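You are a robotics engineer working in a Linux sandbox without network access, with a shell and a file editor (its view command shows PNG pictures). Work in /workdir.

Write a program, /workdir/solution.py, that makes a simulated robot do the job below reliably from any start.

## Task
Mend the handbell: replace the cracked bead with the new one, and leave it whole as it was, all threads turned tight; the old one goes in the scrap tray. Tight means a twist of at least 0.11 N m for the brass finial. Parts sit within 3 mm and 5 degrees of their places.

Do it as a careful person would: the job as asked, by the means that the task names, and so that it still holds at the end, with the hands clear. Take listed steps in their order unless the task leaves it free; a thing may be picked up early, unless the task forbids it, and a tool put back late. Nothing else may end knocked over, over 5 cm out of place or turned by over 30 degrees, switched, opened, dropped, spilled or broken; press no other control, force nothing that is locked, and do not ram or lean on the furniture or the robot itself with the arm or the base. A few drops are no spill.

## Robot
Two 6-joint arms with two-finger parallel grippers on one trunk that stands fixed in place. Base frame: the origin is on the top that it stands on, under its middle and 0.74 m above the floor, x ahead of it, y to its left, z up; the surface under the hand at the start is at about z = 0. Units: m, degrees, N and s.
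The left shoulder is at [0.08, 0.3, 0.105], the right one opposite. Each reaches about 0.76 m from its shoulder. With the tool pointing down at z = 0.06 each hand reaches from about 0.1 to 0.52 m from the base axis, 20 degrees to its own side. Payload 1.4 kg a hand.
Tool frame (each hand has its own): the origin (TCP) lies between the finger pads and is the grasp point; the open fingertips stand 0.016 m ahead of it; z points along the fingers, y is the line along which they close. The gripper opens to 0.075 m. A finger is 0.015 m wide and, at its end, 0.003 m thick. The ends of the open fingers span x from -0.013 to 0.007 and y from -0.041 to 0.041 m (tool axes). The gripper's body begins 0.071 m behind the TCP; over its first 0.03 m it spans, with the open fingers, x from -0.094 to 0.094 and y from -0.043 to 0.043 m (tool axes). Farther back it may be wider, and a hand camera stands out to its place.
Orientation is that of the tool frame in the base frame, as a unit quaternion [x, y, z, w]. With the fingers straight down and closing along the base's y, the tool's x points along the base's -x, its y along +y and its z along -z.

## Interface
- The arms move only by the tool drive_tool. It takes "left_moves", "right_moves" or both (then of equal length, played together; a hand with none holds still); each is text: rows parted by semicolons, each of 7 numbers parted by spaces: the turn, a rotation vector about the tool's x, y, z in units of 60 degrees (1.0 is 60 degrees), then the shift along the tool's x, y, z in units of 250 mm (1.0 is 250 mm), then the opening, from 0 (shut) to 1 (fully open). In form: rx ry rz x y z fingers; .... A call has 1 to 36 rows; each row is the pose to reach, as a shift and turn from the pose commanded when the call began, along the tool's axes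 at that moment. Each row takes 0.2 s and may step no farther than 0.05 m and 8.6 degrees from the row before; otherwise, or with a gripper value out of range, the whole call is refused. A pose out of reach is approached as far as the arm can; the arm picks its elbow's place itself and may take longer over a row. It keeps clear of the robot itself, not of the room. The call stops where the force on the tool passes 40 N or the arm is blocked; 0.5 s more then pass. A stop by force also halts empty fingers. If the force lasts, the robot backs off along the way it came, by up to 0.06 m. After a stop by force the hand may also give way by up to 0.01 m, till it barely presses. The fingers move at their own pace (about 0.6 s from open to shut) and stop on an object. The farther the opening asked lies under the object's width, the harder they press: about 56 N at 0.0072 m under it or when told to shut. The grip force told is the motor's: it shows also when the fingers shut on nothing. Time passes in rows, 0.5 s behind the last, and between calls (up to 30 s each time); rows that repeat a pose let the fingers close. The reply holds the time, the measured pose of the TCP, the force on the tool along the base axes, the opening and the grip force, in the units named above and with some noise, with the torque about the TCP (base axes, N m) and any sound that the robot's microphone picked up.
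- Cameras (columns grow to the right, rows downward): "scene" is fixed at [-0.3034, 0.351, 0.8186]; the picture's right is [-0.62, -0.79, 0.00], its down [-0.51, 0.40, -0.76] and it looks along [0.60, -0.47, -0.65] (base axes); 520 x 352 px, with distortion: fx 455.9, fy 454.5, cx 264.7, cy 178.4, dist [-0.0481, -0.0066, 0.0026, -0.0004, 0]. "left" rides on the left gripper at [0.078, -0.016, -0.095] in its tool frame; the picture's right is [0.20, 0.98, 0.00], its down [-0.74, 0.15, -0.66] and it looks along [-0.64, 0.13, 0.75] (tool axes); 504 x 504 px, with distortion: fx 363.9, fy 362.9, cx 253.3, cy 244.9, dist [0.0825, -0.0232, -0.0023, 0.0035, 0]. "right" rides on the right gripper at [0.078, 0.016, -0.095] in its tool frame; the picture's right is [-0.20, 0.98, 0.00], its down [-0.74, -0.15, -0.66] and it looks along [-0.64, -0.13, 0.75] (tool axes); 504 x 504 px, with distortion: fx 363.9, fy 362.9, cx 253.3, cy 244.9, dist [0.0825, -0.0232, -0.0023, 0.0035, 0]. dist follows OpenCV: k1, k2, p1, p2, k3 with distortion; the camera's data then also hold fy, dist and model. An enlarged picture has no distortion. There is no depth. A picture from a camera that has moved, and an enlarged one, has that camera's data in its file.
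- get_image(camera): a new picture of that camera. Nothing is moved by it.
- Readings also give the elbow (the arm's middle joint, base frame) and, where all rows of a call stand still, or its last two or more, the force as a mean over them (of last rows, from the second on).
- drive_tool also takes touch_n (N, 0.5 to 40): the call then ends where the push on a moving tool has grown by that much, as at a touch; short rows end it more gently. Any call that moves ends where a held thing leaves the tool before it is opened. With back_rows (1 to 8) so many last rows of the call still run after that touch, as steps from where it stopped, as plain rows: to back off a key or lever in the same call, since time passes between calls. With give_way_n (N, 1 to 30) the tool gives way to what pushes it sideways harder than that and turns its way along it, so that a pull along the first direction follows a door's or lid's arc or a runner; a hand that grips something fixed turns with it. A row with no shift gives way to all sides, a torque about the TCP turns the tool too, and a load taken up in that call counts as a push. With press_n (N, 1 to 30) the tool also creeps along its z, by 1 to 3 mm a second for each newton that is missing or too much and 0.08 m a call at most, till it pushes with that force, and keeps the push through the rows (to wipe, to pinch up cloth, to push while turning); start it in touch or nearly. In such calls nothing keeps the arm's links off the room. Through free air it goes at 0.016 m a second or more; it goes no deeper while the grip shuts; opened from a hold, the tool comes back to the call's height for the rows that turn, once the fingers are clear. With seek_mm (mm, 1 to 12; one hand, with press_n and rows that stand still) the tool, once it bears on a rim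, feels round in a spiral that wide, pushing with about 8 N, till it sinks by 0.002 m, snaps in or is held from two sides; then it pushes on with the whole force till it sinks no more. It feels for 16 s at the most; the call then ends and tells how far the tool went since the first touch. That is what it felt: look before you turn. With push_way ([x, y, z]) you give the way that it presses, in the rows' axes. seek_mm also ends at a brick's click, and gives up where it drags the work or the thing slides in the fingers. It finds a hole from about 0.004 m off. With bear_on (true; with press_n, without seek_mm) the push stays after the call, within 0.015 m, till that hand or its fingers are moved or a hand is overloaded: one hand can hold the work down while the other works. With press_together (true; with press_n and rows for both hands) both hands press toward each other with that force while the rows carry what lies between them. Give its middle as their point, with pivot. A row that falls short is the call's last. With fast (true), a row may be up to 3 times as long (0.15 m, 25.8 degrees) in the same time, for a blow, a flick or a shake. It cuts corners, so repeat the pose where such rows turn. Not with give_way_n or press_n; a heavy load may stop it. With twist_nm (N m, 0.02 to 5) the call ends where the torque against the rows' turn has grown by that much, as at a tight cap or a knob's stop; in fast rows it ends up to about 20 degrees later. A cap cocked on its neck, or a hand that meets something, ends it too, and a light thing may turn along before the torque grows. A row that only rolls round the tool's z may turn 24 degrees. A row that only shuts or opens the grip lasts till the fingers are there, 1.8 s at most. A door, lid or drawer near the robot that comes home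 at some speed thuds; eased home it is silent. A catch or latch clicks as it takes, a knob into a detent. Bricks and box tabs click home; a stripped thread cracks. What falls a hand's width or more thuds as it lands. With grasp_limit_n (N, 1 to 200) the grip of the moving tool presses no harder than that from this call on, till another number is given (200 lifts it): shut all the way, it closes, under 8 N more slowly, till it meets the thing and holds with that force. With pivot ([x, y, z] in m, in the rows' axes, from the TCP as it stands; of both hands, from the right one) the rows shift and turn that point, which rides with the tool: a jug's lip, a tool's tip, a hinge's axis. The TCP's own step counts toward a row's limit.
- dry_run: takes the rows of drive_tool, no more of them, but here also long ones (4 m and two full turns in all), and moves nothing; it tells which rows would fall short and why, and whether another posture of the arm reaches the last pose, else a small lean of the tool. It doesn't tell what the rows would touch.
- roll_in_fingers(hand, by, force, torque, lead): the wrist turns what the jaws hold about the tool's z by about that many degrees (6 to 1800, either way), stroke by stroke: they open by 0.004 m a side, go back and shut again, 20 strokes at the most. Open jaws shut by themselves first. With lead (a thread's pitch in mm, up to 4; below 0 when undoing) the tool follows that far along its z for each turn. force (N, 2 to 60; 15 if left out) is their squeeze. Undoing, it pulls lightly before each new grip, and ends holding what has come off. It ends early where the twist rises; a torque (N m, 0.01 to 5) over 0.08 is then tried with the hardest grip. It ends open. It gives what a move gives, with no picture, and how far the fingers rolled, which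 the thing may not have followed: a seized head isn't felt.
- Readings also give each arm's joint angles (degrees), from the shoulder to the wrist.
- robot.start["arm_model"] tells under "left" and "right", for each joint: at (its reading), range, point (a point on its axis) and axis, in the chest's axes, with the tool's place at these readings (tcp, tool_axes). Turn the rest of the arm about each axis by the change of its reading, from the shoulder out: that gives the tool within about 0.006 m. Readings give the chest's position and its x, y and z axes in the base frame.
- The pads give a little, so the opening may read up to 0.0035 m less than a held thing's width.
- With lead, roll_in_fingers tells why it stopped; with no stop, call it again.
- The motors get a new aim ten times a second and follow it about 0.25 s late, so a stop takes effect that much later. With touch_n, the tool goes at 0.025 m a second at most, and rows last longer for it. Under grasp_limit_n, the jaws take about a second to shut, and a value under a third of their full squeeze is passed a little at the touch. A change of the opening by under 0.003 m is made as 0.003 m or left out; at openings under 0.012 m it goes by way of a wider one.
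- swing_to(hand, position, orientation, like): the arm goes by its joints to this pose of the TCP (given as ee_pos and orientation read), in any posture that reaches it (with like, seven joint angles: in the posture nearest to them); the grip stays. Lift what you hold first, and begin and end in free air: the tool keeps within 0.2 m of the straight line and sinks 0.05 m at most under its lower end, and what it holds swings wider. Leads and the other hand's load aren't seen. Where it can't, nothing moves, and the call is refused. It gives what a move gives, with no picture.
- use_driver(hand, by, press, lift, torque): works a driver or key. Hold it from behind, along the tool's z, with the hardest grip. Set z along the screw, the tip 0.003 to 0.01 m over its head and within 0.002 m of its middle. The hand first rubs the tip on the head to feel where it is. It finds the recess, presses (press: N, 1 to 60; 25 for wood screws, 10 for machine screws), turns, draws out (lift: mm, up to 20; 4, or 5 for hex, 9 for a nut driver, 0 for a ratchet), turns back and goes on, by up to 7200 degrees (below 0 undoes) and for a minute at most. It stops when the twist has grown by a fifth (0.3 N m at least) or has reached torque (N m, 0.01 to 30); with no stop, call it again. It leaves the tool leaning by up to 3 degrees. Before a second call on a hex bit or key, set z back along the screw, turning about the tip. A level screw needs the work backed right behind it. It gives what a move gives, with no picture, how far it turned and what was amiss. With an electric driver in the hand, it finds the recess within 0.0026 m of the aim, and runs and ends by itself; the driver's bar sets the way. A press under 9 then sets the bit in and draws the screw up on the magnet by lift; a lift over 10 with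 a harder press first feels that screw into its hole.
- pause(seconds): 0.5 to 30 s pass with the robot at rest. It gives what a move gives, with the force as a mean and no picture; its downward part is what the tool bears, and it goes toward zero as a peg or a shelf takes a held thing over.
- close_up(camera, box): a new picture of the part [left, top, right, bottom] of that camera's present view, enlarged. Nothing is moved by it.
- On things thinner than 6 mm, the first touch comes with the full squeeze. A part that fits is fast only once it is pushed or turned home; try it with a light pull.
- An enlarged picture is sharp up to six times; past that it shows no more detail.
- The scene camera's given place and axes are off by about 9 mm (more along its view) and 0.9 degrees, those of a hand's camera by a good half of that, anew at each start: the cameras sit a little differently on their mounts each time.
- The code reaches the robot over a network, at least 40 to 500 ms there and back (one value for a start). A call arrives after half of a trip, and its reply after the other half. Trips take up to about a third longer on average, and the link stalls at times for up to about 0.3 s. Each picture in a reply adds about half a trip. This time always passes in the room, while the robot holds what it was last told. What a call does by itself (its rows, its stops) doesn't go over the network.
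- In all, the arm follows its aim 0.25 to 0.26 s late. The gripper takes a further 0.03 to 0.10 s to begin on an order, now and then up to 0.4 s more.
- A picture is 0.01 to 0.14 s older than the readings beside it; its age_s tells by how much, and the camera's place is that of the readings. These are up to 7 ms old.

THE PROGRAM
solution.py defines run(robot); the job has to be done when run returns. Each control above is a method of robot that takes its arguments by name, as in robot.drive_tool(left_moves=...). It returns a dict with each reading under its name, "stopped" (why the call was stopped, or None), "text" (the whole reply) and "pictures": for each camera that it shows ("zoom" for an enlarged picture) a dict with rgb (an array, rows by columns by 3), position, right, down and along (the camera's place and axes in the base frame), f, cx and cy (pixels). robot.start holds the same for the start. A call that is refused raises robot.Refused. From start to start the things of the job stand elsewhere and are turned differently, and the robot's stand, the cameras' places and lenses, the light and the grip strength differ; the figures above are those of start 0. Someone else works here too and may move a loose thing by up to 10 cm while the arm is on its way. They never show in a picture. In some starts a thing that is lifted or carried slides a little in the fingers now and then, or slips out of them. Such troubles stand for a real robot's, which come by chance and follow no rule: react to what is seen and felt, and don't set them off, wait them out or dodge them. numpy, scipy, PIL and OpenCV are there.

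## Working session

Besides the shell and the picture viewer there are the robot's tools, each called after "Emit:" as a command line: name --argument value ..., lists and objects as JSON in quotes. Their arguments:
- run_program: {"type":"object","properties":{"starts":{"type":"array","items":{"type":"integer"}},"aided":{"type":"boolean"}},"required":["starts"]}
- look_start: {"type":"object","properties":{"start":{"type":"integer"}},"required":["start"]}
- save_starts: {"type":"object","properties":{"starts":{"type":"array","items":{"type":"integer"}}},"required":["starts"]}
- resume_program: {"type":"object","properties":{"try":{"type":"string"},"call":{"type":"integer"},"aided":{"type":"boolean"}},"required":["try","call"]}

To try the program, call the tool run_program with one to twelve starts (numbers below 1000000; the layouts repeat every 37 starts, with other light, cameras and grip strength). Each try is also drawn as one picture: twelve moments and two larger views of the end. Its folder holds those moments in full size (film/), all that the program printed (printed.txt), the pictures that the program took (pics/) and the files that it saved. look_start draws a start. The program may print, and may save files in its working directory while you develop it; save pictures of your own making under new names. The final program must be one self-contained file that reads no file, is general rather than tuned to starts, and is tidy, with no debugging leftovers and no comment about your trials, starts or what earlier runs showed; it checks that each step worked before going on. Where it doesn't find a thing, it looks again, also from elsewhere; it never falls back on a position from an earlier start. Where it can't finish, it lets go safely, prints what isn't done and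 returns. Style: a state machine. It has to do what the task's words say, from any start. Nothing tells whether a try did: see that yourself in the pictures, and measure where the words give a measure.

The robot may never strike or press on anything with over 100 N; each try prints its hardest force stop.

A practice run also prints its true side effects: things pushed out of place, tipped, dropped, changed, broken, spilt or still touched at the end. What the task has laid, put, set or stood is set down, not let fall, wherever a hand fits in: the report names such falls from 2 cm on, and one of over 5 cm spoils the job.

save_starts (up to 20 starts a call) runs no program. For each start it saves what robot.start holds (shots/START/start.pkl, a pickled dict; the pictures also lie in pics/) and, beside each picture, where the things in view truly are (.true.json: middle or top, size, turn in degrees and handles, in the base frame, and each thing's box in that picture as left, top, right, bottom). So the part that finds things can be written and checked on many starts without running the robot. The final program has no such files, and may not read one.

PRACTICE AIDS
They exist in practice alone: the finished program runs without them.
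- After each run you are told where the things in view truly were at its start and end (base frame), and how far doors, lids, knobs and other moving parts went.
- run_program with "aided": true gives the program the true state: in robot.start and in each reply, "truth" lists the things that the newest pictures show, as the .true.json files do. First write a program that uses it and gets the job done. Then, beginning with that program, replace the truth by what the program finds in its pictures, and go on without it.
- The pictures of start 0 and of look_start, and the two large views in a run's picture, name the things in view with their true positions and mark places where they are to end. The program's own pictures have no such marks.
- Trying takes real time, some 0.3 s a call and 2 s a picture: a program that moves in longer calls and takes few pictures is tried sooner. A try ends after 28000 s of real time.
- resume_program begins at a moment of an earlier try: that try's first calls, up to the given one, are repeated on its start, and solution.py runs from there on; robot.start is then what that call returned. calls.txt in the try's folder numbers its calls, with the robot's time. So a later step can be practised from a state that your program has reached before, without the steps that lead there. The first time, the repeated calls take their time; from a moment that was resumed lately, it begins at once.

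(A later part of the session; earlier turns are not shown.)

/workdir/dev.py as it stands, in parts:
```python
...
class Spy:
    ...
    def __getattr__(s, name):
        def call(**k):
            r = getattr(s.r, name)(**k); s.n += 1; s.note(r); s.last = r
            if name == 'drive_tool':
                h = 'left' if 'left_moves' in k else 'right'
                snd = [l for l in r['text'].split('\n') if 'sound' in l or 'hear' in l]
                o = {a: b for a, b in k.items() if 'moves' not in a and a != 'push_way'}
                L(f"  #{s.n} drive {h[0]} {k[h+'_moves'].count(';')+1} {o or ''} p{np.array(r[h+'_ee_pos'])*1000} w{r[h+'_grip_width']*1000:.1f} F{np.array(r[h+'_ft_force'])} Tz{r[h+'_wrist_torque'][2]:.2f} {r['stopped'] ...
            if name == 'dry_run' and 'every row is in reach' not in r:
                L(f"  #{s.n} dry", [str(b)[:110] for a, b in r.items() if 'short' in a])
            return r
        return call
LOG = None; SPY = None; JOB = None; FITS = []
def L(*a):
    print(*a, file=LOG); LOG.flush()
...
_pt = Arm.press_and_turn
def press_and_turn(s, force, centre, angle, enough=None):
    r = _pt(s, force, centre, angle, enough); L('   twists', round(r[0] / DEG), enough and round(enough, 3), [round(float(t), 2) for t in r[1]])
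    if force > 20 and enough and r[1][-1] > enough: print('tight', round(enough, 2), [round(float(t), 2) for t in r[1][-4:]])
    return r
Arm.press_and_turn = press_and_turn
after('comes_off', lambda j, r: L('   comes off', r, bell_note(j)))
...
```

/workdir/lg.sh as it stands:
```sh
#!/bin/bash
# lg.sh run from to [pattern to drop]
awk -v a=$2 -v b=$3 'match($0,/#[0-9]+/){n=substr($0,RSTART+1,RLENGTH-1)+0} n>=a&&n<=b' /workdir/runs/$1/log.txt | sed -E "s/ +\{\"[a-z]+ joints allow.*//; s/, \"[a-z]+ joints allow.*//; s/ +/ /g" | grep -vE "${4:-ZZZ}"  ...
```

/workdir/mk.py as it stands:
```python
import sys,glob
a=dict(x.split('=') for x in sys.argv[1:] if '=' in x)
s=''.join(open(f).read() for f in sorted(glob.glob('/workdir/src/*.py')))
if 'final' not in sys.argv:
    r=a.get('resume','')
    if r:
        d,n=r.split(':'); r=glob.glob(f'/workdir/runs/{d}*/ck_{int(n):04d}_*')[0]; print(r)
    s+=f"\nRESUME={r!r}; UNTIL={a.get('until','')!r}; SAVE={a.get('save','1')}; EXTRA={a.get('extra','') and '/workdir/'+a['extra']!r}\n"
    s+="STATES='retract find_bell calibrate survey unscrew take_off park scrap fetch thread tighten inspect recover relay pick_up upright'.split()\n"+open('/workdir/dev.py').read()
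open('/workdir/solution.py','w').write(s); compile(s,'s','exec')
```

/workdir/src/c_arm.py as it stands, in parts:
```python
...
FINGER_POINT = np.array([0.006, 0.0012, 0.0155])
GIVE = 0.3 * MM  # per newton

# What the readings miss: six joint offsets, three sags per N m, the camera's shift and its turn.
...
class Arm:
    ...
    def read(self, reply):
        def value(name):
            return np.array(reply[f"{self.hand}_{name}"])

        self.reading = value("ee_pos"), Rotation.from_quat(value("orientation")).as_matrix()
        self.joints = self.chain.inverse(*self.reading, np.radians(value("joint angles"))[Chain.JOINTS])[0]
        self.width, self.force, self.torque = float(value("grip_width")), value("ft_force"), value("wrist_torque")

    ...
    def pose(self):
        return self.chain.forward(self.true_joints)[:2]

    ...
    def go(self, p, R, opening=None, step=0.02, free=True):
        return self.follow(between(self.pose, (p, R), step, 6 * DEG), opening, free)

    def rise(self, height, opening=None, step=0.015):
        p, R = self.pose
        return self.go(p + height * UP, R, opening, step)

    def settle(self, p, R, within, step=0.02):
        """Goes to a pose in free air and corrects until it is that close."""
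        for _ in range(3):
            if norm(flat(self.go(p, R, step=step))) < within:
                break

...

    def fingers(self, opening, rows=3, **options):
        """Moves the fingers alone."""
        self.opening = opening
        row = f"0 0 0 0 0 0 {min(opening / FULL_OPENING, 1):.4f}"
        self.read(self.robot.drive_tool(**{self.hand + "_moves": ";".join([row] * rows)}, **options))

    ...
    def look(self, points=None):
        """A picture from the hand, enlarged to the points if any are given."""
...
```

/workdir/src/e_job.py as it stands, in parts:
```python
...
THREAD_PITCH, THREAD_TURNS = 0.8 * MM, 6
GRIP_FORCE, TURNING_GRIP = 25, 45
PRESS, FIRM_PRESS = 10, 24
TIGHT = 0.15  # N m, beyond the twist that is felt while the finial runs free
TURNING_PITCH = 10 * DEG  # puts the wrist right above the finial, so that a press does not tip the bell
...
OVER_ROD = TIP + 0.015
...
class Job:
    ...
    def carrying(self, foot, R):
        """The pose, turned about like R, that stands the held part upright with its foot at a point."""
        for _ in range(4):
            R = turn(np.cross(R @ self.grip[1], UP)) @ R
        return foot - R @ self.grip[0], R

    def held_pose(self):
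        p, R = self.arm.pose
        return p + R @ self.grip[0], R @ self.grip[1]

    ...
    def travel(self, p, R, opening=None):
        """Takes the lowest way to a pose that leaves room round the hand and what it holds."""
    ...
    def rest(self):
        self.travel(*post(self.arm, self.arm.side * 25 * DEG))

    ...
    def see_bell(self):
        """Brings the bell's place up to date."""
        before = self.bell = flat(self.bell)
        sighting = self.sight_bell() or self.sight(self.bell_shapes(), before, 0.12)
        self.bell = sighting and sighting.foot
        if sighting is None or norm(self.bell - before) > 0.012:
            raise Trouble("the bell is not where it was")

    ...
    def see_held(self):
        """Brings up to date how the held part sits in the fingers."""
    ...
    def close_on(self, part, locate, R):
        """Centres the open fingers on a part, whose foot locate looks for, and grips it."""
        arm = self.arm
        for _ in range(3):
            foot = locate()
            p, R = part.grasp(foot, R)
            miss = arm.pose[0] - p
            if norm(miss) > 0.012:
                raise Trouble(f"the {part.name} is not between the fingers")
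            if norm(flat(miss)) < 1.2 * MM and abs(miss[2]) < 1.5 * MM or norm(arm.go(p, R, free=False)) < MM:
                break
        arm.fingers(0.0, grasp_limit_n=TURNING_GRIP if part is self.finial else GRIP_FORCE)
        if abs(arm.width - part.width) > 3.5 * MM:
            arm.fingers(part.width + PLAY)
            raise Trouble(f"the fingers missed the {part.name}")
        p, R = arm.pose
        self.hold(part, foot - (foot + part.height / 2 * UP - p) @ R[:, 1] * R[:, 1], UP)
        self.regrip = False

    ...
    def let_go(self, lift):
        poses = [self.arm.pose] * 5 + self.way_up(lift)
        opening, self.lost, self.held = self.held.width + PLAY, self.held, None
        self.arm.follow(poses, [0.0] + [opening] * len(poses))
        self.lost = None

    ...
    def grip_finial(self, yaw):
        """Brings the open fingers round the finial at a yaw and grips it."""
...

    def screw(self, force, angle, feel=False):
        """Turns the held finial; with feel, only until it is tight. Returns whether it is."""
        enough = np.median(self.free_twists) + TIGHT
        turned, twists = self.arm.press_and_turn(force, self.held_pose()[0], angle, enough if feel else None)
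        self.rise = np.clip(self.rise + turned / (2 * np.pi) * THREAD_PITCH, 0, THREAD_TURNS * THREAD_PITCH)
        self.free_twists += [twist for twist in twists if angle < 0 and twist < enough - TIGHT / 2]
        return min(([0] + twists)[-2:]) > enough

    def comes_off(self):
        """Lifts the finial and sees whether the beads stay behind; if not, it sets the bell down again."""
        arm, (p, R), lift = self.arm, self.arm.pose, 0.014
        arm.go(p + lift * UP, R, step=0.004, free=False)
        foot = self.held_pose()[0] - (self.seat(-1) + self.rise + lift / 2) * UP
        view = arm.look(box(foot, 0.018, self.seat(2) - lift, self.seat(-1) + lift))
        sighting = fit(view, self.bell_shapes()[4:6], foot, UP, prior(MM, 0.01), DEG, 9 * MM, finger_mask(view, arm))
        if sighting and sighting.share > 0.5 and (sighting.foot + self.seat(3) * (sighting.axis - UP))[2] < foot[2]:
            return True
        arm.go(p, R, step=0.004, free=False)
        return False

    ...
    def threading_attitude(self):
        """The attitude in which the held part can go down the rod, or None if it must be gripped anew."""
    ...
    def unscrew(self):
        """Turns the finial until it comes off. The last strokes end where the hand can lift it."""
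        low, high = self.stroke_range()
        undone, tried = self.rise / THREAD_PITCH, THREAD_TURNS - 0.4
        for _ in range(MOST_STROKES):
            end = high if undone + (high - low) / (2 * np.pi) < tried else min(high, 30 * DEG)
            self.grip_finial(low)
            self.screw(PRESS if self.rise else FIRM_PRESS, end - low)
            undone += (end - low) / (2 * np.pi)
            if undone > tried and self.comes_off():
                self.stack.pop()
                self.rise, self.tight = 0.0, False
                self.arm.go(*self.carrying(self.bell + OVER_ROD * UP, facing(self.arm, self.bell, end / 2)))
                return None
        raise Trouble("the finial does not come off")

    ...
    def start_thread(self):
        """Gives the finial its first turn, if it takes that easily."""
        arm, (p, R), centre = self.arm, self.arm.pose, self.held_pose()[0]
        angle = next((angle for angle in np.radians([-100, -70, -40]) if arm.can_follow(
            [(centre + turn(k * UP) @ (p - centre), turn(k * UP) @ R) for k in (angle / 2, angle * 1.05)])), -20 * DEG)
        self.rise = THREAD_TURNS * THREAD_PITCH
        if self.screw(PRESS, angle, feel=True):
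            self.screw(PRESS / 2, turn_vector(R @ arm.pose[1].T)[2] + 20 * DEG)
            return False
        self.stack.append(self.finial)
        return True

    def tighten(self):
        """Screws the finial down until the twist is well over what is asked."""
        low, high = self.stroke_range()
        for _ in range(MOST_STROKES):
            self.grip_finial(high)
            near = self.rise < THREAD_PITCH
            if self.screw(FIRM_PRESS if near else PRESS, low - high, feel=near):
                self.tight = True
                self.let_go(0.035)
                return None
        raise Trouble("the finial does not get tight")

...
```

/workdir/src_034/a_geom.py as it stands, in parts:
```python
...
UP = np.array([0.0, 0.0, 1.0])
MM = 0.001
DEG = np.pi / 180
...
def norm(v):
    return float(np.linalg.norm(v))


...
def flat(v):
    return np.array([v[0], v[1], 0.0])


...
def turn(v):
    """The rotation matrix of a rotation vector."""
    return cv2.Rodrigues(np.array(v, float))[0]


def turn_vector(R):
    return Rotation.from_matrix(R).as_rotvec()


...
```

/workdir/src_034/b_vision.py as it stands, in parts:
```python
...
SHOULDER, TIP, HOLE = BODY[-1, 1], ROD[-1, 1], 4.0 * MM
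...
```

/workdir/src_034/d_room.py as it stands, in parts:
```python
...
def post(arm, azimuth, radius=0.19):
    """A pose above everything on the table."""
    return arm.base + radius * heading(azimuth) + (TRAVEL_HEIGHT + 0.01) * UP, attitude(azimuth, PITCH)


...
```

```bash
cd /workdir && for r in 035_start11 035_start36; do echo "--- $r"; grep -E "errors|comes off" runs/$r/log.txt | cut -c1-200; grep twists runs/$r/log.txt | tr -s ' ' | tr '\n' ';' | cut -c1-1500; echo; done; W=150 ./lg.sh 035_start11 530 568 "dry|fit"
```

```text
--- 035_start11
   errors [-0.   0.6 -1.5  0.8  0.2  1.  -0.   0.1  0.4] [10.7 -3.5 -5.3] [-0.3  0.3 -0.4] 9 4 [310.  -99.3   0. ] err[1.  2.7 0. ] tilt 0 yaw -76.0 finial z 0.158 yaw -76.0
   comes off False [ 311.7 -102.2   -0.4] err[ 4.7  4.8 -0.4] tilt 0 yaw -76.0 finial z 0.163 yaw 126.0
   comes off False [ 308.6 -105.3   -0.5] err[ 6.6  2.7 -0.5] tilt 0 yaw -77.0 finial z 0.163 yaw -126.0
   comes off True [ 304.  -108.1   -0.6] err[ 2.  -0.1 -0.6] tilt 0 yaw -77.0 finial z 0.174 yaw -15.0
 twists 158 None [0.1]; twists 158 None [0.06]; twists 158 None [0.03]; twists 158 None [0.08]; twists 158 None [0.05]; twists 158 None [0.09]; twists 159 None [0.07]; twists 158 None [0.08]; twists 159 None [0.1]; twists 159 None [0.09]; twists 158 None [0.12]; twists 158 None [0.1]; twists 109 None [0.06]; twists 108 None [0.08]; twists 108 None [0.09]; twists -69 0.24 [0.06, 0.1, 0.1, 0.04, 0.09]; twists -158 None [0.08]; twists -158 None [0.07]; twists -159 None [0.07]; twists -158 None [0.05]; twists -158 None [0.07]; twists -158 None [0.05]; twists -158 None [0.05]; twists -158 None [0.09]; twists -158 None [0.05]; twists -158 None [0.09]; twists -158 None [0.06]; twists -124 0.22 [0.08, 0.08, 0.07, 0.08, 0.1, 0.04, 0.1, 0.09, 0.07]; twists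 -152 0.225 [0.04, 0.1, 0.12, 0.08, 0.1, 0.09, 0.08, 0.07, 0.09, 0.07, 0.1]; twists -88 0.23 [0.06, 0.09, 0.09, 0.12, 0.12, 0.24, 0.24];

--- 035_start36
   errors [-0.   0.6 -1.4  1.8  0.9 -0.8 -0.   0.2  0.5] [-7.7 -1.2  8. ] [ 0.   0.4 -0.1] 9 2 [ 281.  -104.7    0. ] err[-4.  -0.7  0. ] tilt 0 yaw -155.0 finial z 0.158 yaw -155.0
   comes off False [ 282.  -107.9   -0.4] err[-1.   0.1 -0.4] tilt 0 yaw -155.0 finial z 0.162 yaw 37.0
   comes off False [ 279.4 -109.7   -0.5] err[-0.6 -0.7 -0.5] tilt 0 yaw -156.0 finial z 0.163 yaw 146.0
   comes off True [ 276.3 -111.6   -0.3] err[-3.7 -2.6 -0.3] tilt 0 yaw -156.0 finial z 0.174 yaw -105.0
 twists 158 None [0.1]; twists 158 None [0.12]; twists 158 None [0.1]; twists 158 None [0.09]; twists 158 None [0.08]; twists 158 None [0.1]; twists 158 None [0.12]; twists 158 None [0.13]; twists 159 None [0.09]; twists 158 None [0.08]; twists 158 None [0.1]; twists 158 None [0.1]; twists 108 None [0.07]; twists 108 None [0.11]; twists 108 None [0.1]; twists -69 0.24 [0.08, 0.09, 0.06, 0.1, 0.09]; twists -158 None [0.13]; twists -158 None [0.07]; twists -158 None [0.08]; twists -158 None [0.09]; twists -158 None [0.09]; twists -158 None [0.08]; twists -158 None [0.07]; twists -158 None [0.12]; twists -158 None [0.07]; twists -158 None [0.09]; twists -158 None [0.09]; twists -159 0.24 [0.09, 0.05, 0.03, 0.06, 0.09, 0.12, 0.1, 0.11, 0.11, 0.09, 0.11, 0.12]; twists -159 0.24 [0.04, 0.08, 0.08, 0.12, 0.08, 0.14, 0.09, 0.1, 0.14, 0.11, 0.07, 0.1, 0.1]; twists -57 0.24 [0.1, 0.18, 0.13, 0.22, 0.28, 0.33];

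 #530 drive r 3 {'press_n': 24} p[ 308.1 -100. 157.7] w22.9 F[-1.2 -1.8 23.2] Tz0.10 
 #531 drive r 3 {'press_n': 24} p[ 307.5 -100.1 156.1] w22.9 F[-0.8 -1.2 22.8] Tz0.04 
 #532 drive r 3 {'press_n': 24} p[307.5 -99.9 155.6] w22.9 F[-1.6 -1.5 21.9] Tz0.10 
 #533 drive r 3 {'press_n': 24} p[ 306.3 -100.5 155.1] w22.9 F[-0.4 -2.1 24. ] Tz0.09 
 #534 drive r 3 {'press_n': 24} p[ 306.7 -100. 153.8] w22.9 F[-1.1 -2.3 22. ] Tz0.07 
 twists -124 0.22 [0.08, 0.08, 0.07, 0.08, 0.1, 0.04, 0.1, 0.09, 0.07]
 #535 drive r 24 p[306.3 -98.3 162.7] w43.9 F[-1.7 -1.4 -4. ] Tz-0.11 
 bell [306. -97.7 -0.4] err[-0. 5.3 -0.4] tilt 0 yaw -78.0 finial z 0.159 yaw -174.0
 #537 drive r 2 p[306.7 -97.2 165. ] w43.9 F[-1.9 -1.9 -4.3] Tz-0.04 
 #538 drive r 3 {'grasp_limit_n': 45} p[306.8 -97.6 165.2] w22.9 F[-1.7 -1.5 -0.1] Tz-0.03 
 #539 drive r 5 {'press_n': 24} p[307.9 -98.9 161.2] w22.9 F[-3.2 0.9 23.3] Tz0.04 
 #540 drive r 3 {'press_n': 24} p[307.7 -99.6 160. ] w22.9 F[-2.6 0.2 23.3] Tz0.10 
 #541 drive r 3 {'press_n': 24} p[307.3 -99.8 159.4] w23.1 F[-1.6 -0.4 23.2] Tz0.12 
 #542 drive r 3 {'press_n': 24} p[308.1 -99.7 158.8] w22.9 F[-2.6 -0.2 23.4] Tz0.08 
 #543 drive r 3 {'press_n': 24} p[ 307.6 -100.2 157.8] w22.9 F[-1.6 -0.7 23.5] Tz0.10 
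 #544 drive r 3 {'press_n': 24} p[ 307.4 -100.2 157. ] w22.9 F[ 0.1 -1.1 23.5] Tz0.09 
 #545 drive r 3 {'press_n': 24} p[307.7 -99.7 156.1] w22.9 F[-0.9 -1.5 22.9] Tz0.08 
 #546 drive r 3 {'press_n': 24} p[ 306.3 -100. 155.8] w22.9 F[ 0.7 -0.9 24.7] Tz0.07 
 #547 drive r 3 {'press_n': 24} p[ 306.5 -100.2 154.8] w22.9 F[-0.1 -2.5 23.9] Tz0.09 
 #548 drive r 3 {'press_n': 24} p[306.1 -99.9 153.9] w22.9 F[ 0. -2.9 23.1] Tz0.07 
 #549 drive r 3 {'press_n': 24} p[ 306.1 -100. 153.6] w22.9 F[-1.3 -3.8 23.5] Tz0.10 
 twists -152 0.225 [0.04, 0.1, 0.12, 0.08, 0.1, 0.09, 0.08, 0.07, 0.09, 0.07, 0.1]
 #550 drive r 28 p[308.1 -97.6 162.9] w43.9 F[-3.3 -2.4 -2.4] Tz-0.06 
 bell [306.4 -98.3 -0.2] err[ 0.4 4.7 -0.2] tilt 0 yaw -79.0 finial z 0.158 yaw 31.0
 #552 drive r 3 {'grasp_limit_n': 45} p[307.4 -96.6 163.2] w23.1 F[ 1.7 -0.6 -0.4] Tz-0.02 
 #553 drive r 5 {'press_n': 24} p[307.8 -98.6 158.9] w23.1 F[-1.2 -1.1 22.6] Tz0.06 
 #554 drive r 3 {'press_n': 24} p[307.7 -99.7 158. ] w23.1 F[-2.4 -0.2 23.4] Tz0.09 
 #555 drive r 3 {'press_n': 24} p[307.6 -99.8 157. ] w23.1 F[-1.9 0.4 24.8] Tz0.09 
 #556 drive r 3 {'press_n': 24} p[308. -99.9 156.8] w23.1 F[-2.3 -0.7 24.7] Tz0.12 
 #557 drive r 3 {'press_n': 24} p[308.6 -99.4 155.6] w23.2 F[-1.7 -1.3 22.3] Tz0.12 
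 #558 drive r 3 {'press_n': 24} p[ 308.5 -100.1 155.7] w23.1 F[-1.3 -1.8 23.2] Tz0.24 
 #559 drive r 2 {'press_n': 24} p[ 307.3 -101. 154.6] w23.1 F[-0.2 -0.5 24.8] Tz0.24 
 twists -88 0.23 [0.06, 0.09, 0.09, 0.12, 0.12, 0.24, 0.24]
 #561 drive r 9 p[307.7 -99.8 187.2] w37.9 F[-4.8 -4.1 -3.6] Tz-0.04 
== #561 inspect t=890 held=None stack=6
 #564 drive r 4 p[ 277. -122.1 202.5] w37.9 F[2.5 3.2 3.8] Tz-0.06 
 bell [308.3 -99.8 0.1] err[1.3 2.2 0.1] tilt 0 yaw -79.0 finial z 0.158 yaw -47.0
 #568 drive r 13 p[ 237.2 -380.8 225.7] w37.9 F[-2.3 0.7 -5. ] Tz-0.08 
```

View /workdir/runs/035_start11/film.png

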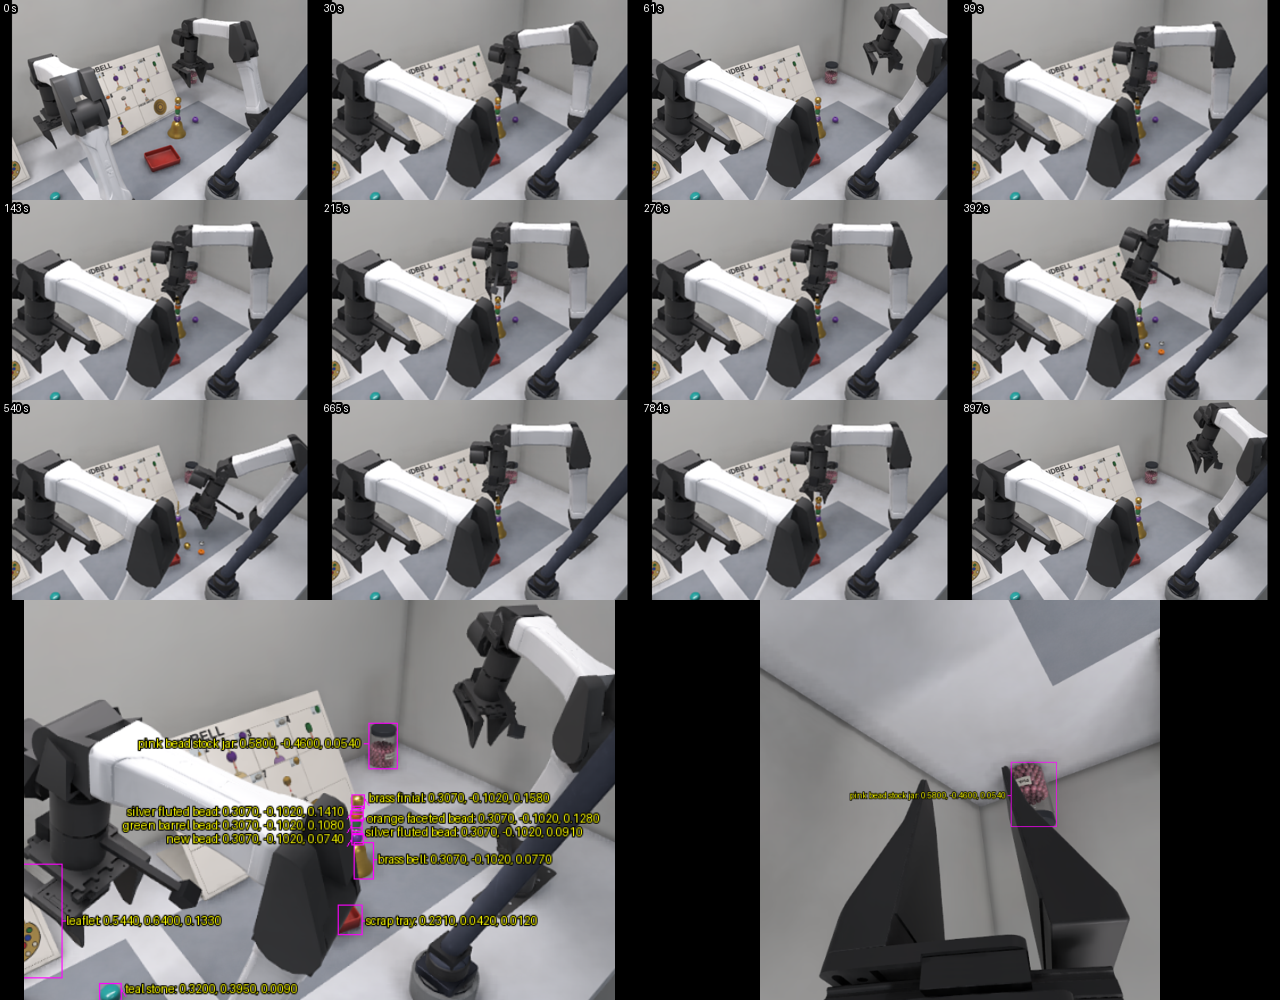

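```bash
cd /workdir && cat > ed.py <<'EOF'
def sub(path, old, new):
    s=open(path).read(); assert s.count(old)==1,(path,old,s.count(old)); open(path,'w').write(s.replace(old,new))
def between(path, a, b, new):
    s=open(path).read(); i=s.index(a); k=s.index(b,i); open(path,'w').write(s[:i]+new+s[k:])
G,V,A,R,J=('/workdir/src/'+n+'.py' for n in ('a_geom','b_vision','c_arm','d_room','e_job'))
EOF
python - <<'EOF'
from ed import *
between(A,'    def press_and_turn','    def fingers','''    def press_and_turn(self, centre, angle, firm=False, enough=None):
        """Presses down and turns the tool about the upright through a centre; returns the turn made and the twists felt.

        Given a twist that is enough, it turns step by step, presses firmly as the twist rises, and ends where it has
        felt that twist twice running.
        """
        (p, R), done, twists = self.pose, 0.0, []
        while done < abs(angle):
            end = abs(angle) if enough is None else min(done + (6 if firm else 14) * DEG, abs(angle))
            angles = np.r_[[] if done else [0, 0], np.linspace(done, end, int((end - done) / (7.1 * DEG)) + 2)] * np.sign(angle)
            force = FIRM_PRESS if firm else PRESS
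            stopped, planned = self.drive([(centre + turn(k * UP) @ (p - centre), turn(k * UP) @ R) for k in angles],
                                          press_n=force, push_way=(-UP @ self.aim[1]).tolist())
            done, twists = end, twists + [-np.sign(angle) * self.torque[2]]
            if stopped or enough is None or norm(self.pose[0] - planned[0]) > 0.012 or min(([0] + twists)[-2:]) > enough:
                break
            firm = twists[-1] > enough - 0.11
        if not stopped:
            self.aim, self.aim_known = (flat(self.aim[0]) + (self.reading[0][2] - GIVE * force) * UP, self.aim[1]), False
        return turn_vector(self.pose[1] @ R.T)[2], twists

''')
sub(A,'GIVE = 0.3 * MM  # per newton','GIVE = 0.3 * MM  # per newton\nPRESS, FIRM_PRESS = 10, 24')
sub(J,'PRESS, FIRM_PRESS = 10, 24\n','')
sub(J,'TIGHT = 0.15 ','TIGHT = 0.17 ')
sub(J,'def screw(self, force, angle, feel=False):','def screw(self, angle, firm=False, feel=False):')
sub(J,'press_and_turn(force, self.held_pose()[0], angle, enough if feel else None)','press_and_turn(self.held_pose()[0], angle, firm, enough if feel else None)')
sub(J,'self.screw(PRESS if self.rise else FIRM_PRESS, end - low)','self.screw(end - low, firm=self.rise == 0)')
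sub(J,'if self.screw(PRESS, angle, feel=True):','if self.screw(angle, feel=True):')
sub(J,'self.screw(PRESS / 2, turn_vector','self.screw(turn_vector')
sub(J,'''            near = self.rise < THREAD_PITCH
            if self.screw(FIRM_PRESS if near else PRESS, low - high, feel=near):''','''            if self.screw(low - high, feel=self.rise < THREAD_PITCH):''')
sub(J,'THREAD_TURNS - 0.4','THREAD_TURNS - 0.25')
sub(J,'post(self.arm, self.arm.side * 25 * DEG))','post(self.arm, self.arm.side * 30 * DEG, 0.29))')
between('dev.py','def press_and_turn','    return r\nArm.press','''def press_and_turn(s, centre, angle, firm=False, enough=None):
    r = _pt(s, centre, angle, firm, enough); L('   twists', round(r[0] / DEG), enough and round(enough, 3), [round(float(t), 2) for t in r[1]])
    if enough and r[1][-1] > enough: print('tight', round(enough, 2), [round(float(t), 2) for t in r[1][-4:]])
''')
EOF
cat > x3.py <<'EOF'
j=JOB; arm=j.arm
def tr():
    arm.look(); f=SPY.truth['brass finial']; b=SPY.truth['brass bell']
    return f"fin z {f['centre'][2]} yaw {f['yaw']} bell yaw {b['yaw']} tilt {b['tilt']} rel {(f['yaw']-b['yaw'])%360}"
_d=arm.drive
def drive(poses,opening=None,**k):
    r=_d(poses,opening,**k)
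    if 'press_n' in k: L('T',tr())
    return r
arm.drive=drive
FIRM_PRESS=30
j.grip_finial(40*DEG); c=j.held_pose()[0]; L('T start',tr())
t,tw=arm.press_and_turn(c,-70*DEG,True,0.11+0.0) if 0 else (0,0)
for k in range(9):
    arm.press_and_turn(c,-7*DEG,True)
j.let_go(0.035)
EOF
python mk.py resume=035_start11:561 extra=x3.py save=0; ls runs/035_start11 | grep ck_ | tr '\n' ' '
```

```text
/workdir/runs/035_start11/ck_0561_inspect.pkl
ck_0000_retract.pkl ck_0006_find_bell.pkl ck_0013_calibrate.pkl ck_0053_survey.pkl ck_0075_unscrew.pkl ck_0177_park.pkl ck_0188_take_off.pkl ck_0197_park.pkl ck_0208_take_off.pkl ck_0218_park.pkl ck_0229_take_off.pkl ck_0242_park.pkl ck_0253_take_off.pkl ck_0263_park.pkl ck_0274_take_off.pkl ck_0283_scrap.pkl ck_0294_fetch.pkl ck_0308_thread.pkl ck_0321_fetch.pkl ck_0336_thread.pkl ck_0348_fetch.pkl ck_0361_thread.pkl ck_0374_fetch.pkl ck_0388_thread.pkl ck_0402_fetch.pkl ck_0417_thread.pkl ck_0430_fetch.pkl ck_0439_thread.pkl ck_0453_tighten.pkl ck_0561_inspect.pkl 
```

Emit:
resume_program --try "035_start11" --call 561 --aided true

```text
start 11: the program ran to its end; ended at 922 s after 31 calls; force stops 0; side effects: none; picture: runs/036_start11/film.png
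truly, at the start (base frame, m): brass bell middle [0.309, -0.102, 0.077], turned -76.0 degrees; new bead middle [0.312, -0.213, 0.012], turned -53.0 degrees; silver fluted bead middle [0.309, -0.102, 0.091], turned -76.0 degrees; green barrel bead middle [0.309, -0.102, 0.108], turned -76.0 degrees; orange faceted bead middle [0.309, -0.102, 0.128], turned -76.0 degrees; silver fluted bead middle [0.309, -0.102, 0.141], turned -76.0 degrees; brass finial middle [0.309, -0.102, 0.158], turned -76.0 degrees; cracked bead middle [0.309, -0.102, 0.074], turned -76.0 degrees; scrap top [0.231, 0.042, 0.004], turned 74.0 degrees; teal stone middle [0.32, 0.395, 0.009], turned -90.0 degrees; pink bead stock jar middle [0.58, -0.46, 0.054], turned -81.0 degrees; leaflet middle [0.516, -0.027, 0.133], turned -87.0 degrees; scrap tray middle [0.231, 0.042, 0.012], turned 74.0 degrees; leaflet middle [0.544, 0.64, 0.133], turned -90.0 degrees
truly, at the end (base frame, m): brass bell middle [0.307, -0.102, 0.077], turned -79.0 degrees; new bead middle [0.307, -0.101, 0.074], turned -19.0 degrees; silver fluted bead middle [0.307, -0.102, 0.091], turned -83.0 degrees; green barrel bead middle [0.308, -0.102, 0.108], turned -84.0 degrees; orange faceted bead middle [0.307, -0.102, 0.128], turned -85.0 degrees; silver fluted bead middle [0.307, -0.102, 0.141], turned -98.0 degrees; brass finial middle [0.307, -0.102, 0.158], turned -89.0 degrees; cracked bead middle [0.234, 0.044, 0.016], turned -54.0 degrees; scrap top [0.231, 0.042, 0.004], turned 74.0 degrees; leaflet middle [0.516, -0.027, 0.133], turned -87.0 degrees; scrap tray middle [0.231, 0.042, 0.012], turned 74.0 degrees; teal stone middle [0.32, 0.395, 0.009], turned -90.0 degrees; leaflet middle [0.544, 0.64, 0.133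], turned -90.0 degrees
calls 592 t 922 cpu 1 last
```

```bash
cd /workdir && W=150 ./lg.sh 036_start11 0 9999 "dry|fit|twists"
```

```text
 #563 drive r 4 p[305.3 -98.9 203.5] w43.9 F[4.5 3.3 3.5] Tz-0.06 
 bell [307.8 -98.9 -0.1] err[ 0.8 3.1 -0.1] tilt 0 yaw -79.0 finial z 0.158 yaw -47.0
 #565 drive r 3 p[308.3 -99.5 163.8] w43.9 F[-3.5 -1.3 -0.6] Tz0.02 
 #566 drive r 11 p[306.7 -99.2 165.8] w43.9 F[-0.8 -2.2 -2.6] Tz-0.03 
 bell [306.8 -97.9 -0.4] err[-0.2 4.1 -0.4] tilt 0 yaw -79.0 finial z 0.158 yaw -47.0
 #568 drive r 2 p[306.8 -98.7 165.9] w43.9 F[1.3 1. 1.4] Tz0.06 
 bell [306.8 -98.3 -0.3] err[-0.2 3.7 -0.3] tilt 0 yaw -79.0 finial z 0.158 yaw -47.0
 #570 drive r 2 p[306.7 -98.9 164.2] w43.9 F[5.8 3.5 3.7] Tz0.02 
 #571 drive r 3 {'grasp_limit_n': 45} p[307. -98.5 164.3] w22.9 F[ 1. -1. -1.] Tz0.02 
T start fin z 0.158 yaw -47.0 bell yaw -79.0 tilt 0 rel 32.0
 #573 drive r 4 {'press_n': 30} p[ 307.8 -100.1 157.7] w23.2 F[-0.7 -0.7 21.1] Tz0.23 
T fin z 0.158 yaw -48.0 bell yaw -79.0 tilt 0 rel 31.0
 #575 drive r 4 {'press_n': 30} p[ 307.6 -101.3 154.3] w22.9 F[-2.4 -0.1 23.7] Tz0.30 
T fin z 0.158 yaw -52.0 bell yaw -79.0 tilt 0 rel 27.0
 #577 drive r 4 {'press_n': 30} p[ 308.6 -100.7 153.6] w23.1 F[-2.5 -0.3 23.5] Tz0.24 
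T fin z 0.158 yaw -54.0 bell yaw -79.0 tilt 0 rel 25.0
 #579 drive r 4 {'press_n': 30} p[309.1 -99.9 149.8] w22.3 F[-1.4 0.3 23.1] Tz0.11 
T fin z 0.158 yaw -60.0 bell yaw -79.0 tilt 0 rel 19.0
 #581 drive r 4 {'press_n': 30} p[308.7 -99.7 146.3] w22.3 F[-1.8 -1.2 24.2] Tz0.08 
T fin z 0.158 yaw -66.0 bell yaw -79.0 tilt 0 rel 13.0
 #583 drive r 4 {'press_n': 30} p[308.5 -99.4 145.4] w22.3 F[-1.2 -1.7 25.3] Tz0.17 
T fin z 0.158 yaw -72.0 bell yaw -79.0 tilt 0 rel 7.0
 #585 drive r 4 {'press_n': 30} p[308.3 -99.3 144.6] w22.3 F[-3.5 -3. 25.5] Tz0.17 
T fin z 0.158 yaw -78.0 bell yaw -79.0 tilt 0 rel 1.0
 #587 drive r 4 {'press_n': 30} p[308. -98.6 144.7] w22.3 F[-2.9 -4. 25.2] Tz0.18 
T fin z 0.158 yaw -83.0 bell yaw -79.0 tilt 0 rel 356.0
 #589 drive r 4 {'press_n': 30} p[307.9 -98.5 144.2] w22.3 F[-3.6 -5. 27.8] Tz0.23 
T fin z 0.158 yaw -89.0 bell yaw -79.0 tilt 0 rel 350.0
 #592 drive r 9 p[308.1 -98.3 175.6] w38.2 F[-4.6 -3.8 -3.6] Tz-0.01 
```

```bash
cd /workdir && cat > x3.py <<'EOF'
j=JOB; arm=j.arm
def tr():
    arm.look(); f=SPY.truth['brass finial']; b=SPY.truth['brass bell']
    return f"rel {(f['yaw']-b['yaw']+180)%360-180:.0f} bell {b['yaw']:.0f}/{b['tilt']}"
_d=arm.drive
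def drive(poses,opening=None,**k):
    r=_d(poses,opening,**k)
    if 'press_n' in k: L('T',tr(),f"hand {turn_vector(arm.pose[1]@R0.T)[2]/DEG:.1f} z {arm.pose[0][2]*1000:.1f} Fz {arm.force[2]:.0f} Tz {arm.torque[2]:.2f}", SPY.last['text'][:0])
    return r
arm.drive=drive
TURNING_GRIP=200
def steps(yaw,step,n,force):
    global R0
    j.grip_finial(yaw*DEG); c=j.held_pose()[0]; p,R0=arm.pose; L('T start',tr(),SPY.last.get('right_grasp_force'))
    for k in range(n):
        a=np.r_[[0,0] if k==0 else [],k*step,(k+1)*step]*DEG
        arm.drive([(c+turn(x*UP)@(p-c),turn(x*UP)@R0) for x in a],press_n=force,push_way=(-UP@arm.aim[1]).tolist())
    arm.aim,arm.aim_known=(flat(arm.aim[0])+(arm.reading[0][2]-GIVE*force)*UP,arm.aim[1]),False
steps(-30,4,16,14)
steps(45,-5,16,14)
steps(35,-5,14,18)
j.let_go(0.035)
EOF
python mk.py resume=035_start11:75 extra=x3.py save=0
```

```text
/workdir/runs/035_start11/ck_0075_unscrew.pkl
```

Emit:
resume_program --try "035_start11" --call 75 --aided true

```text
start 11: the program ran to its end; ended at 176 s after 118 calls; force stops 0; side effects: none; picture: runs/037_start11/film.png
truly, at the start (base frame, m): brass bell middle [0.309, -0.102, 0.077], turned -76.0 degrees; new bead middle [0.312, -0.213, 0.012], turned -53.0 degrees; silver fluted bead middle [0.309, -0.102, 0.091], turned -76.0 degrees; green barrel bead middle [0.309, -0.102, 0.108], turned -76.0 degrees; orange faceted bead middle [0.309, -0.102, 0.128], turned -76.0 degrees; silver fluted bead middle [0.309, -0.102, 0.141], turned -76.0 degrees; brass finial middle [0.309, -0.102, 0.158], turned -76.0 degrees; cracked bead middle [0.309, -0.102, 0.074], turned -76.0 degrees; scrap top [0.231, 0.042, 0.004], turned 74.0 degrees; teal stone middle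 [0.32, 0.395, 0.009], turned -90.0 degrees; pink bead stock jar middle [0.58, -0.46, 0.054], turned -81.0 degrees; leaflet middle [0.516, -0.027, 0.133], turned -87.0 degrees; scrap tray middle [0.231, 0.042, 0.012], turned 74.0 degrees; leaflet middle [0.544, 0.64, 0.133], turned -90.0 degrees
truly, at the end (base frame, m): brass bell middle [0.309, -0.1, 0.077], turned -106.0 degrees; new bead middle [0.312, -0.213, 0.012], turned -53.0 degrees; silver fluted bead middle [0.309, -0.1, 0.091], turned -105.0 degrees; green barrel bead middle [0.309, -0.1, 0.108], turned -105.0 degrees; orange faceted bead middle [0.309, -0.1, 0.128], turned -105.0 degrees; silver fluted bead middle [0.309, -0.1, 0.141], turned -105.0 degrees; brass finial middle [0.309, -0.1, 0.158], turned -139.0 degrees; cracked bead middle [0.309, -0.1, 0.074], turned -106.0 degrees; leaflet middle [0.516, -0.027, 0.133], turned -87.0 degrees; teal stone middle [0.32, 0.395, 0.009], turned -90.0 degrees; scrap tray middle [0.231, 0.042, 0.012], turned 74.0 degrees; leaflet middle [0.544, 0.64, 0.133], turned -90.0 degrees
calls 193 t 176 cpu 3 last
```

```bash
cd /workdir && grep -E "^T|heard|Trace|Error" runs/037_start11/log.txt | cut -c1-160
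```

```text
T start rel 0 bell -76/0 None
T rel 3 bell -76/0 hand 3.0 z 162.1 Fz 18 Tz -0.18 
T rel 7 bell -76/0 hand 6.9 z 161.9 Fz 12 Tz -0.16 
T rel 11 bell -76/0 hand 10.7 z 161.7 Fz 15 Tz -0.13 
T rel 15 bell -76/0 hand 14.9 z 161.7 Fz 14 Tz -0.14 
T rel 19 bell -76/0 hand 18.9 z 161.5 Fz 20 Tz -0.10 
T rel 24 bell -76/0 hand 23.0 z 161.9 Fz 14 Tz -0.12 
T rel 28 bell -76/0 hand 27.1 z 161.8 Fz 12 Tz -0.10 
T rel 32 bell -76/0 hand 31.0 z 161.5 Fz 17 Tz -0.12 
T rel 36 bell -76/0 hand 35.0 z 161.7 Fz 20 Tz -0.11 
T rel 40 bell -76/0 hand 39.2 z 162.0 Fz 10 Tz -0.08 
T rel 44 bell -76/0 hand 43.1 z 161.5 Fz 20 Tz -0.07 
T rel 48 bell -76/0 hand 47.0 z 161.8 Fz 16 Tz -0.07 
T rel 52 bell -76/0 hand 50.9 z 161.4 Fz 20 Tz -0.06 
T rel 56 bell -76/0 hand 55.1 z 161.7 Fz 14 Tz -0.09 
T rel 60 bell -76/0 hand 59.0 z 161.5 Fz 18 Tz -0.09 
T rel 64 bell -76/0 hand 63.1 z 161.5 Fz 15 Tz -0.07 
T start rel 64 bell -75/0 None
T rel 59 bell -75/0 hand -4.3 z 162.5 Fz 17 Tz 0.06 
T rel 55 bell -76/0 hand -9.4 z 162.0 Fz 19 Tz 0.08 
T rel 50 bell -76/0 hand -14.2 z 162.1 Fz 16 Tz 0.08 
T rel 45 bell -76/0 hand -19.3 z 162.1 Fz 15 Tz 0.04 
T rel 40 bell -76/0 hand -24.2 z 162.3 Fz 15 Tz 0.09 
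T rel 35 bell -76/0 hand -29.2 z 162.1 Fz 19 Tz 0.08 
T rel 30 bell -76/0 hand -34.1 z 162.4 Fz 11 Tz 0.12 
T rel 25 bell -76/0 hand -39.0 z 162.1 Fz 20 Tz 0.08 
T rel 20 bell -76/0 hand -43.9 z 162.3 Fz 10 Tz 0.15 
T rel 15 bell -76/0 hand -48.7 z 161.9 Fz 19 Tz 0.15 
T rel 10 bell -76/0 hand -53.8 z 162.3 Fz 14 Tz 0.14 
T rel 6 bell -76/0 hand -58.4 z 162.2 Fz 16 Tz 0.17 
T rel 1 bell -76/0 hand -63.6 z 162.3 Fz 16 Tz 0.20 
T rel -4 bell -76/0 hand -67.9 z 161.9 Fz 19 Tz 0.25 
T rel -8 bell -77/0 hand -73.0 z 161.9 Fz 15 Tz 0.28 
T rel -13 bell -77/0 hand -77.7 z 161.5 Fz 19 Tz 0.30 
T start rel -13 bell -77/0 None
T rel -16 bell -77/0 hand -2.8 z 161.1 Fz 22 Tz 0.34 
T rel -20 bell -77/0 hand -7.4 z 161.2 Fz 21 Tz 0.37 
T rel -22 bell -80/0 hand -12.6 z 161.4 Fz 19 Tz 0.42 
T rel -24 bell -83/0 hand -17.2 z 161.1 Fz 18 Tz 0.39 
T rel -24 bell -88/0 hand -22.4 z 161.3 Fz 16 Tz 0.34 
T rel -27 bell -88/0 hand -27.3 z 160.6 Fz 21 Tz 0.38 
T rel -28 bell -92/0 hand -32.4 z 160.8 Fz 15 Tz 0.35 
T rel -28 bell -93/0 hand -37.5 z 159.8 Fz 21 Tz 0.35 
T rel -29 bell -94/0 hand -42.4 z 159.6 Fz 16 Tz 0.31 
T rel -30 bell -94/0 hand -48.2 z 158.8 Fz 19 Tz 0.19 
T rel -30 bell -95/0 hand -52.6 z 158.5 Fz 15 Tz 0.35 
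T rel -31 bell -97/0 hand -57.3 z 157.9 Fz 20 Tz 0.40 
T rel -32 bell -101/0 hand -62.3 z 158.2 Fz 16 Tz 0.37 
T rel -33 bell -105/0 hand -67.1 z 158.3 Fz 18 Tz 0.38 
```

```bash
cd /workdir && python - <<'EOF'
from ed import *
between(A,'    def press_and_turn','    def fingers','''    def press_and_turn(self, centre, angle, next_step):
        """Presses down and turns the tool about the upright through a centre; returns the turn made and the twists felt.

        From the twists so far, next_step tells how far to go on. It ends early if the hand slides down or strays.
        """
        (p, R), done, twists = self.pose, 0.0, []
        while (end := min(done + next_step(twists), abs(angle))) > done:
            angles = np.r_[[] if done else [0, 0], np.linspace(done, end, int((end - done) / (7.1 * DEG)) + 2)] * np.sign(angle)
            stopped, planned = self.drive([(centre + turn(k * UP) @ (p - centre), turn(k * UP) @ R) for k in angles],
                                          press_n=PRESS, push_way=(-UP @ self.aim[1]).tolist())
            astray = self.pose[0] - planned[0]
            if stopped or norm(flat(astray)) > 0.012 or astray[2] < -0.006:
                break
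            done, twists = end, twists + [-np.sign(angle) * self.torque[2]]
        if not stopped:
            self.aim, self.aim_known = (flat(self.aim[0]) + (self.reading[0][2] - GIVE * PRESS) * UP, self.aim[1]), False
        return turn_vector(self.pose[1] @ R.T)[2], twists

''')
sub(A,'PRESS, FIRM_PRESS = 10, 24','PRESS = 14  # N')
sub(J,'GRIP_FORCE, TURNING_GRIP = 25, 45','GRIP_FORCE, FULL_GRIP = 25, 200')
sub(J,'TURNING_GRIP if part','FULL_GRIP if part')
sub(J,'TIGHT = 0.17  # N m, beyond the twist that is felt while the finial runs free','''
# In N m beyond the twist that is felt while the finial runs free: it begins to bear, it is tight, it is well tight.
BEARING, TIGHT, WELL_TIGHT = 0.05, 0.135, 0.19''')
between(J,'    def screw(self','    def comes_off','''    def screw(self, angle, feel=False):
        """Turns the held finial; with feel, step by step until it is tight. Returns whether it is."""
        free = np.median(self.free_twists)

        def tight(twists):
            last = np.r_[np.zeros(5), twists][-5:] - free
            return last[-2:].min() > WELL_TIGHT or last.min() > TIGHT

        def next_step(twists):
            if not feel:
                return np.inf
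            return 0 if tight(twists) else 5 * DEG if twists and twists[-1] > free + BEARING else 12 * DEG

        turned, twists = self.arm.press_and_turn(self.held_pose()[0], angle, next_step)
        self.rise = np.clip(self.rise + turned / (2 * np.pi) * THREAD_PITCH, 0, THREAD_TURNS * THREAD_PITCH)
        if angle < 0 and self.rise > 0.3 * THREAD_PITCH and not tight(twists):
            self.free_twists += twists
        return tight(twists)

''')
sub(J,'self.screw(end - low, firm=self.rise == 0)','self.screw(end - low)')
sub(J,'feel=self.rise < THREAD_PITCH','feel=self.rise < 0.85 * THREAD_PITCH')
between('dev.py','def press_and_turn','Arm.press_and_turn = press','''def press_and_turn(s, centre, angle, next_step):
    r = _pt(s, centre, angle, next_step); L('   twists', round(r[0] / DEG), round(float(np.median(JOB.free_twists)), 3), [round(float(t), 2) for t in r[1]], 'grip', SPY.last[s.hand + '_grasp_force'])
    if next_step(r[1]) == 0: print('tight', round(float(np.median(JOB.free_twists)), 2), [round(float(t), 2) for t in r[1][-8:]], 'grip', SPY.last[s.hand + '_grasp_force'])
    return r
''')
EOF
cat > x6.py <<'EOF'
j=JOB; arm=j.arm
def tr():
    arm.look(); f=SPY.truth['brass finial']; b=SPY.truth['brass bell']
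    return f"fin {f['centre']} yaw {f['yaw']} tilt {f['tilt']} bell {b['centre']} {b['yaw']:.0f}/{b['tilt']}"
arm.fingers(0.0,grasp_limit_n=200)
R=j.threading_attitude()
j.travel(*j.carrying(j.bell+OVER_ROD*UP,R))
for tilt in (4,8):
    j.see_held(); j.see_bell()
    tip=j.bell+TIP*UP
    def pose(foot):
        p,Q=j.carrying(foot,R); T=turn(-tilt*DEG*Q[:,1])
        return foot+T@(p-foot),T@Q
    arm.settle(*pose(tip+0.004*UP),0.7*MM,step=0.006)
    L('T short',arm.go(*pose(tip-0.003*UP),step=0.003,free=False)*1000,tr())
    j.rise=THREAD_TURNS*THREAD_PITCH
    R0=arm.pose[1]
    L('T tight',j.screw(-70*DEG,True),tr())
    j.screw(turn_vector(R0@arm.pose[1].T)[2]+30*DEG); L('T back',tr())
    arm.rise(0.014,step=0.004); L('T up',tr())
    arm.go(*j.carrying(j.bell+OVER_ROD*UP,R))
EOF
python mk.py resume=035_start11:439 extra=x6.py save=0
```

```text
/workdir/runs/035_start11/ck_0439_thread.pkl
```

Emit:
resume_program --try "035_start11" --call 439 --aided true

```text
start 11: the program ran to its end; ended at 675 s after 40 calls; force stops 0; side effects: bl finial is still touched; picture: runs/038_start11/film.png
truly, at the start (base frame, m): brass bell middle [0.309, -0.102, 0.077], turned -76.0 degrees; new bead middle [0.312, -0.213, 0.012], turned -53.0 degrees; silver fluted bead middle [0.309, -0.102, 0.091], turned -76.0 degrees; green barrel bead middle [0.309, -0.102, 0.108], turned -76.0 degrees; orange faceted bead middle [0.309, -0.102, 0.128], turned -76.0 degrees; silver fluted bead middle [0.309, -0.102, 0.141], turned -76.0 degrees; brass finial middle [0.309, -0.102, 0.158], turned -76.0 degrees; cracked bead middle [0.309, -0.102, 0.074], turned -76.0 degrees; scrap top [0.231, 0.042, 0.004], turned 74.0 degrees; teal stone middle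 [0.32, 0.395, 0.009], turned -90.0 degrees; pink bead stock jar middle [0.58, -0.46, 0.054], turned -81.0 degrees; leaflet middle [0.516, -0.027, 0.133], turned -87.0 degrees; scrap tray middle [0.231, 0.042, 0.012], turned 74.0 degrees; leaflet middle [0.544, 0.64, 0.133], turned -90.0 degrees
truly, at the end (base frame, m): brass bell middle [0.304, -0.109, 0.077], turned -80.0 degrees; new bead middle [0.303, -0.11, 0.074], turned -20.0 degrees; silver fluted bead middle [0.304, -0.109, 0.091], turned -76.0 degrees; green barrel bead middle [0.304, -0.109, 0.109], turned -75.0 degrees; orange faceted bead middle [0.303, -0.109, 0.129], turned -78.0 degrees; silver fluted bead middle [0.303, -0.109, 0.141], turned -82.0 degrees; brass finial middle [0.308, -0.106, 0.183], turned -41.0 degrees; cracked bead middle [0.234, 0.044, 0.016], turned -54.0 degrees; scrap top [0.231, 0.042, 0.004], turned 74.0 degrees; red stone middle [0.255, 0.455, 0.009], turned -90.0 degrees; leaflet middle [0.516, -0.027, 0.133], turned -87.0 degrees; teal stone middle [0.32, 0.395, 0.009], turned -90.0 degrees; scrap tray middle [0.231, 0.042, 0.012], turned 74.0 degrees; blue stone middle [0.32, 0.455, 0.008], turned -90.0 degrees; gilt collar middle [0.283, 0.64, 0.019], turned -90.0 degrees; leaflet middle [0.544, 0.64, 0.133], turned -90.0 degrees
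calls 479 t 675 cpu 1 last
```

```bash
cd /workdir && grep -E "^T|heard|Trace|Error|twists|Trouble" runs/038_start11/log.txt | cut -c1-200
```

```text
T short [-1.4 -0.5  0.3] fin [0.306, -0.106, 0.163] yaw -43.0 tilt 0 bell [0.306, -0.106, 0.077] -79/0
   twists -68 0.09 [0.08, 0.08, 0.04, 0.07, 0.07, 0.07] grip 51.4
T tight False fin [0.306, -0.106, 0.163] yaw -111.0 tilt 0 bell [0.306, -0.106, 0.077] -79/0
   twists 97 0.07 [0.09] grip 51.1
T back fin [0.306, -0.106, 0.163] yaw -12.0 tilt 0 bell [0.306, -0.106, 0.077] -79/0
T up fin [0.308, -0.105, 0.173] yaw -12.0 tilt 0 bell [0.306, -0.106, 0.077] -79/0
T short [-1.9 -2.6  0.5] fin [0.304, -0.109, 0.163] yaw -42.0 tilt 1 bell [0.303, -0.109, 0.077] -79/0
   twists -69 0.07 [0.08, 0.08, 0.08, 0.11, 0.06, 0.06] grip 51.6
T tight False fin [0.303, -0.109, 0.163] yaw -111.0 tilt 0 bell [0.303, -0.109, 0.077] -80/0
   twists 97 0.08 [0.14] grip 51.2
T back fin [0.304, -0.109, 0.163] yaw -12.0 tilt 0 bell [0.304, -0.109, 0.077] -80/0
T up fin [0.305, -0.111, 0.171] yaw -12.0 tilt 0 bell [0.304, -0.109, 0.077] -80/0
```

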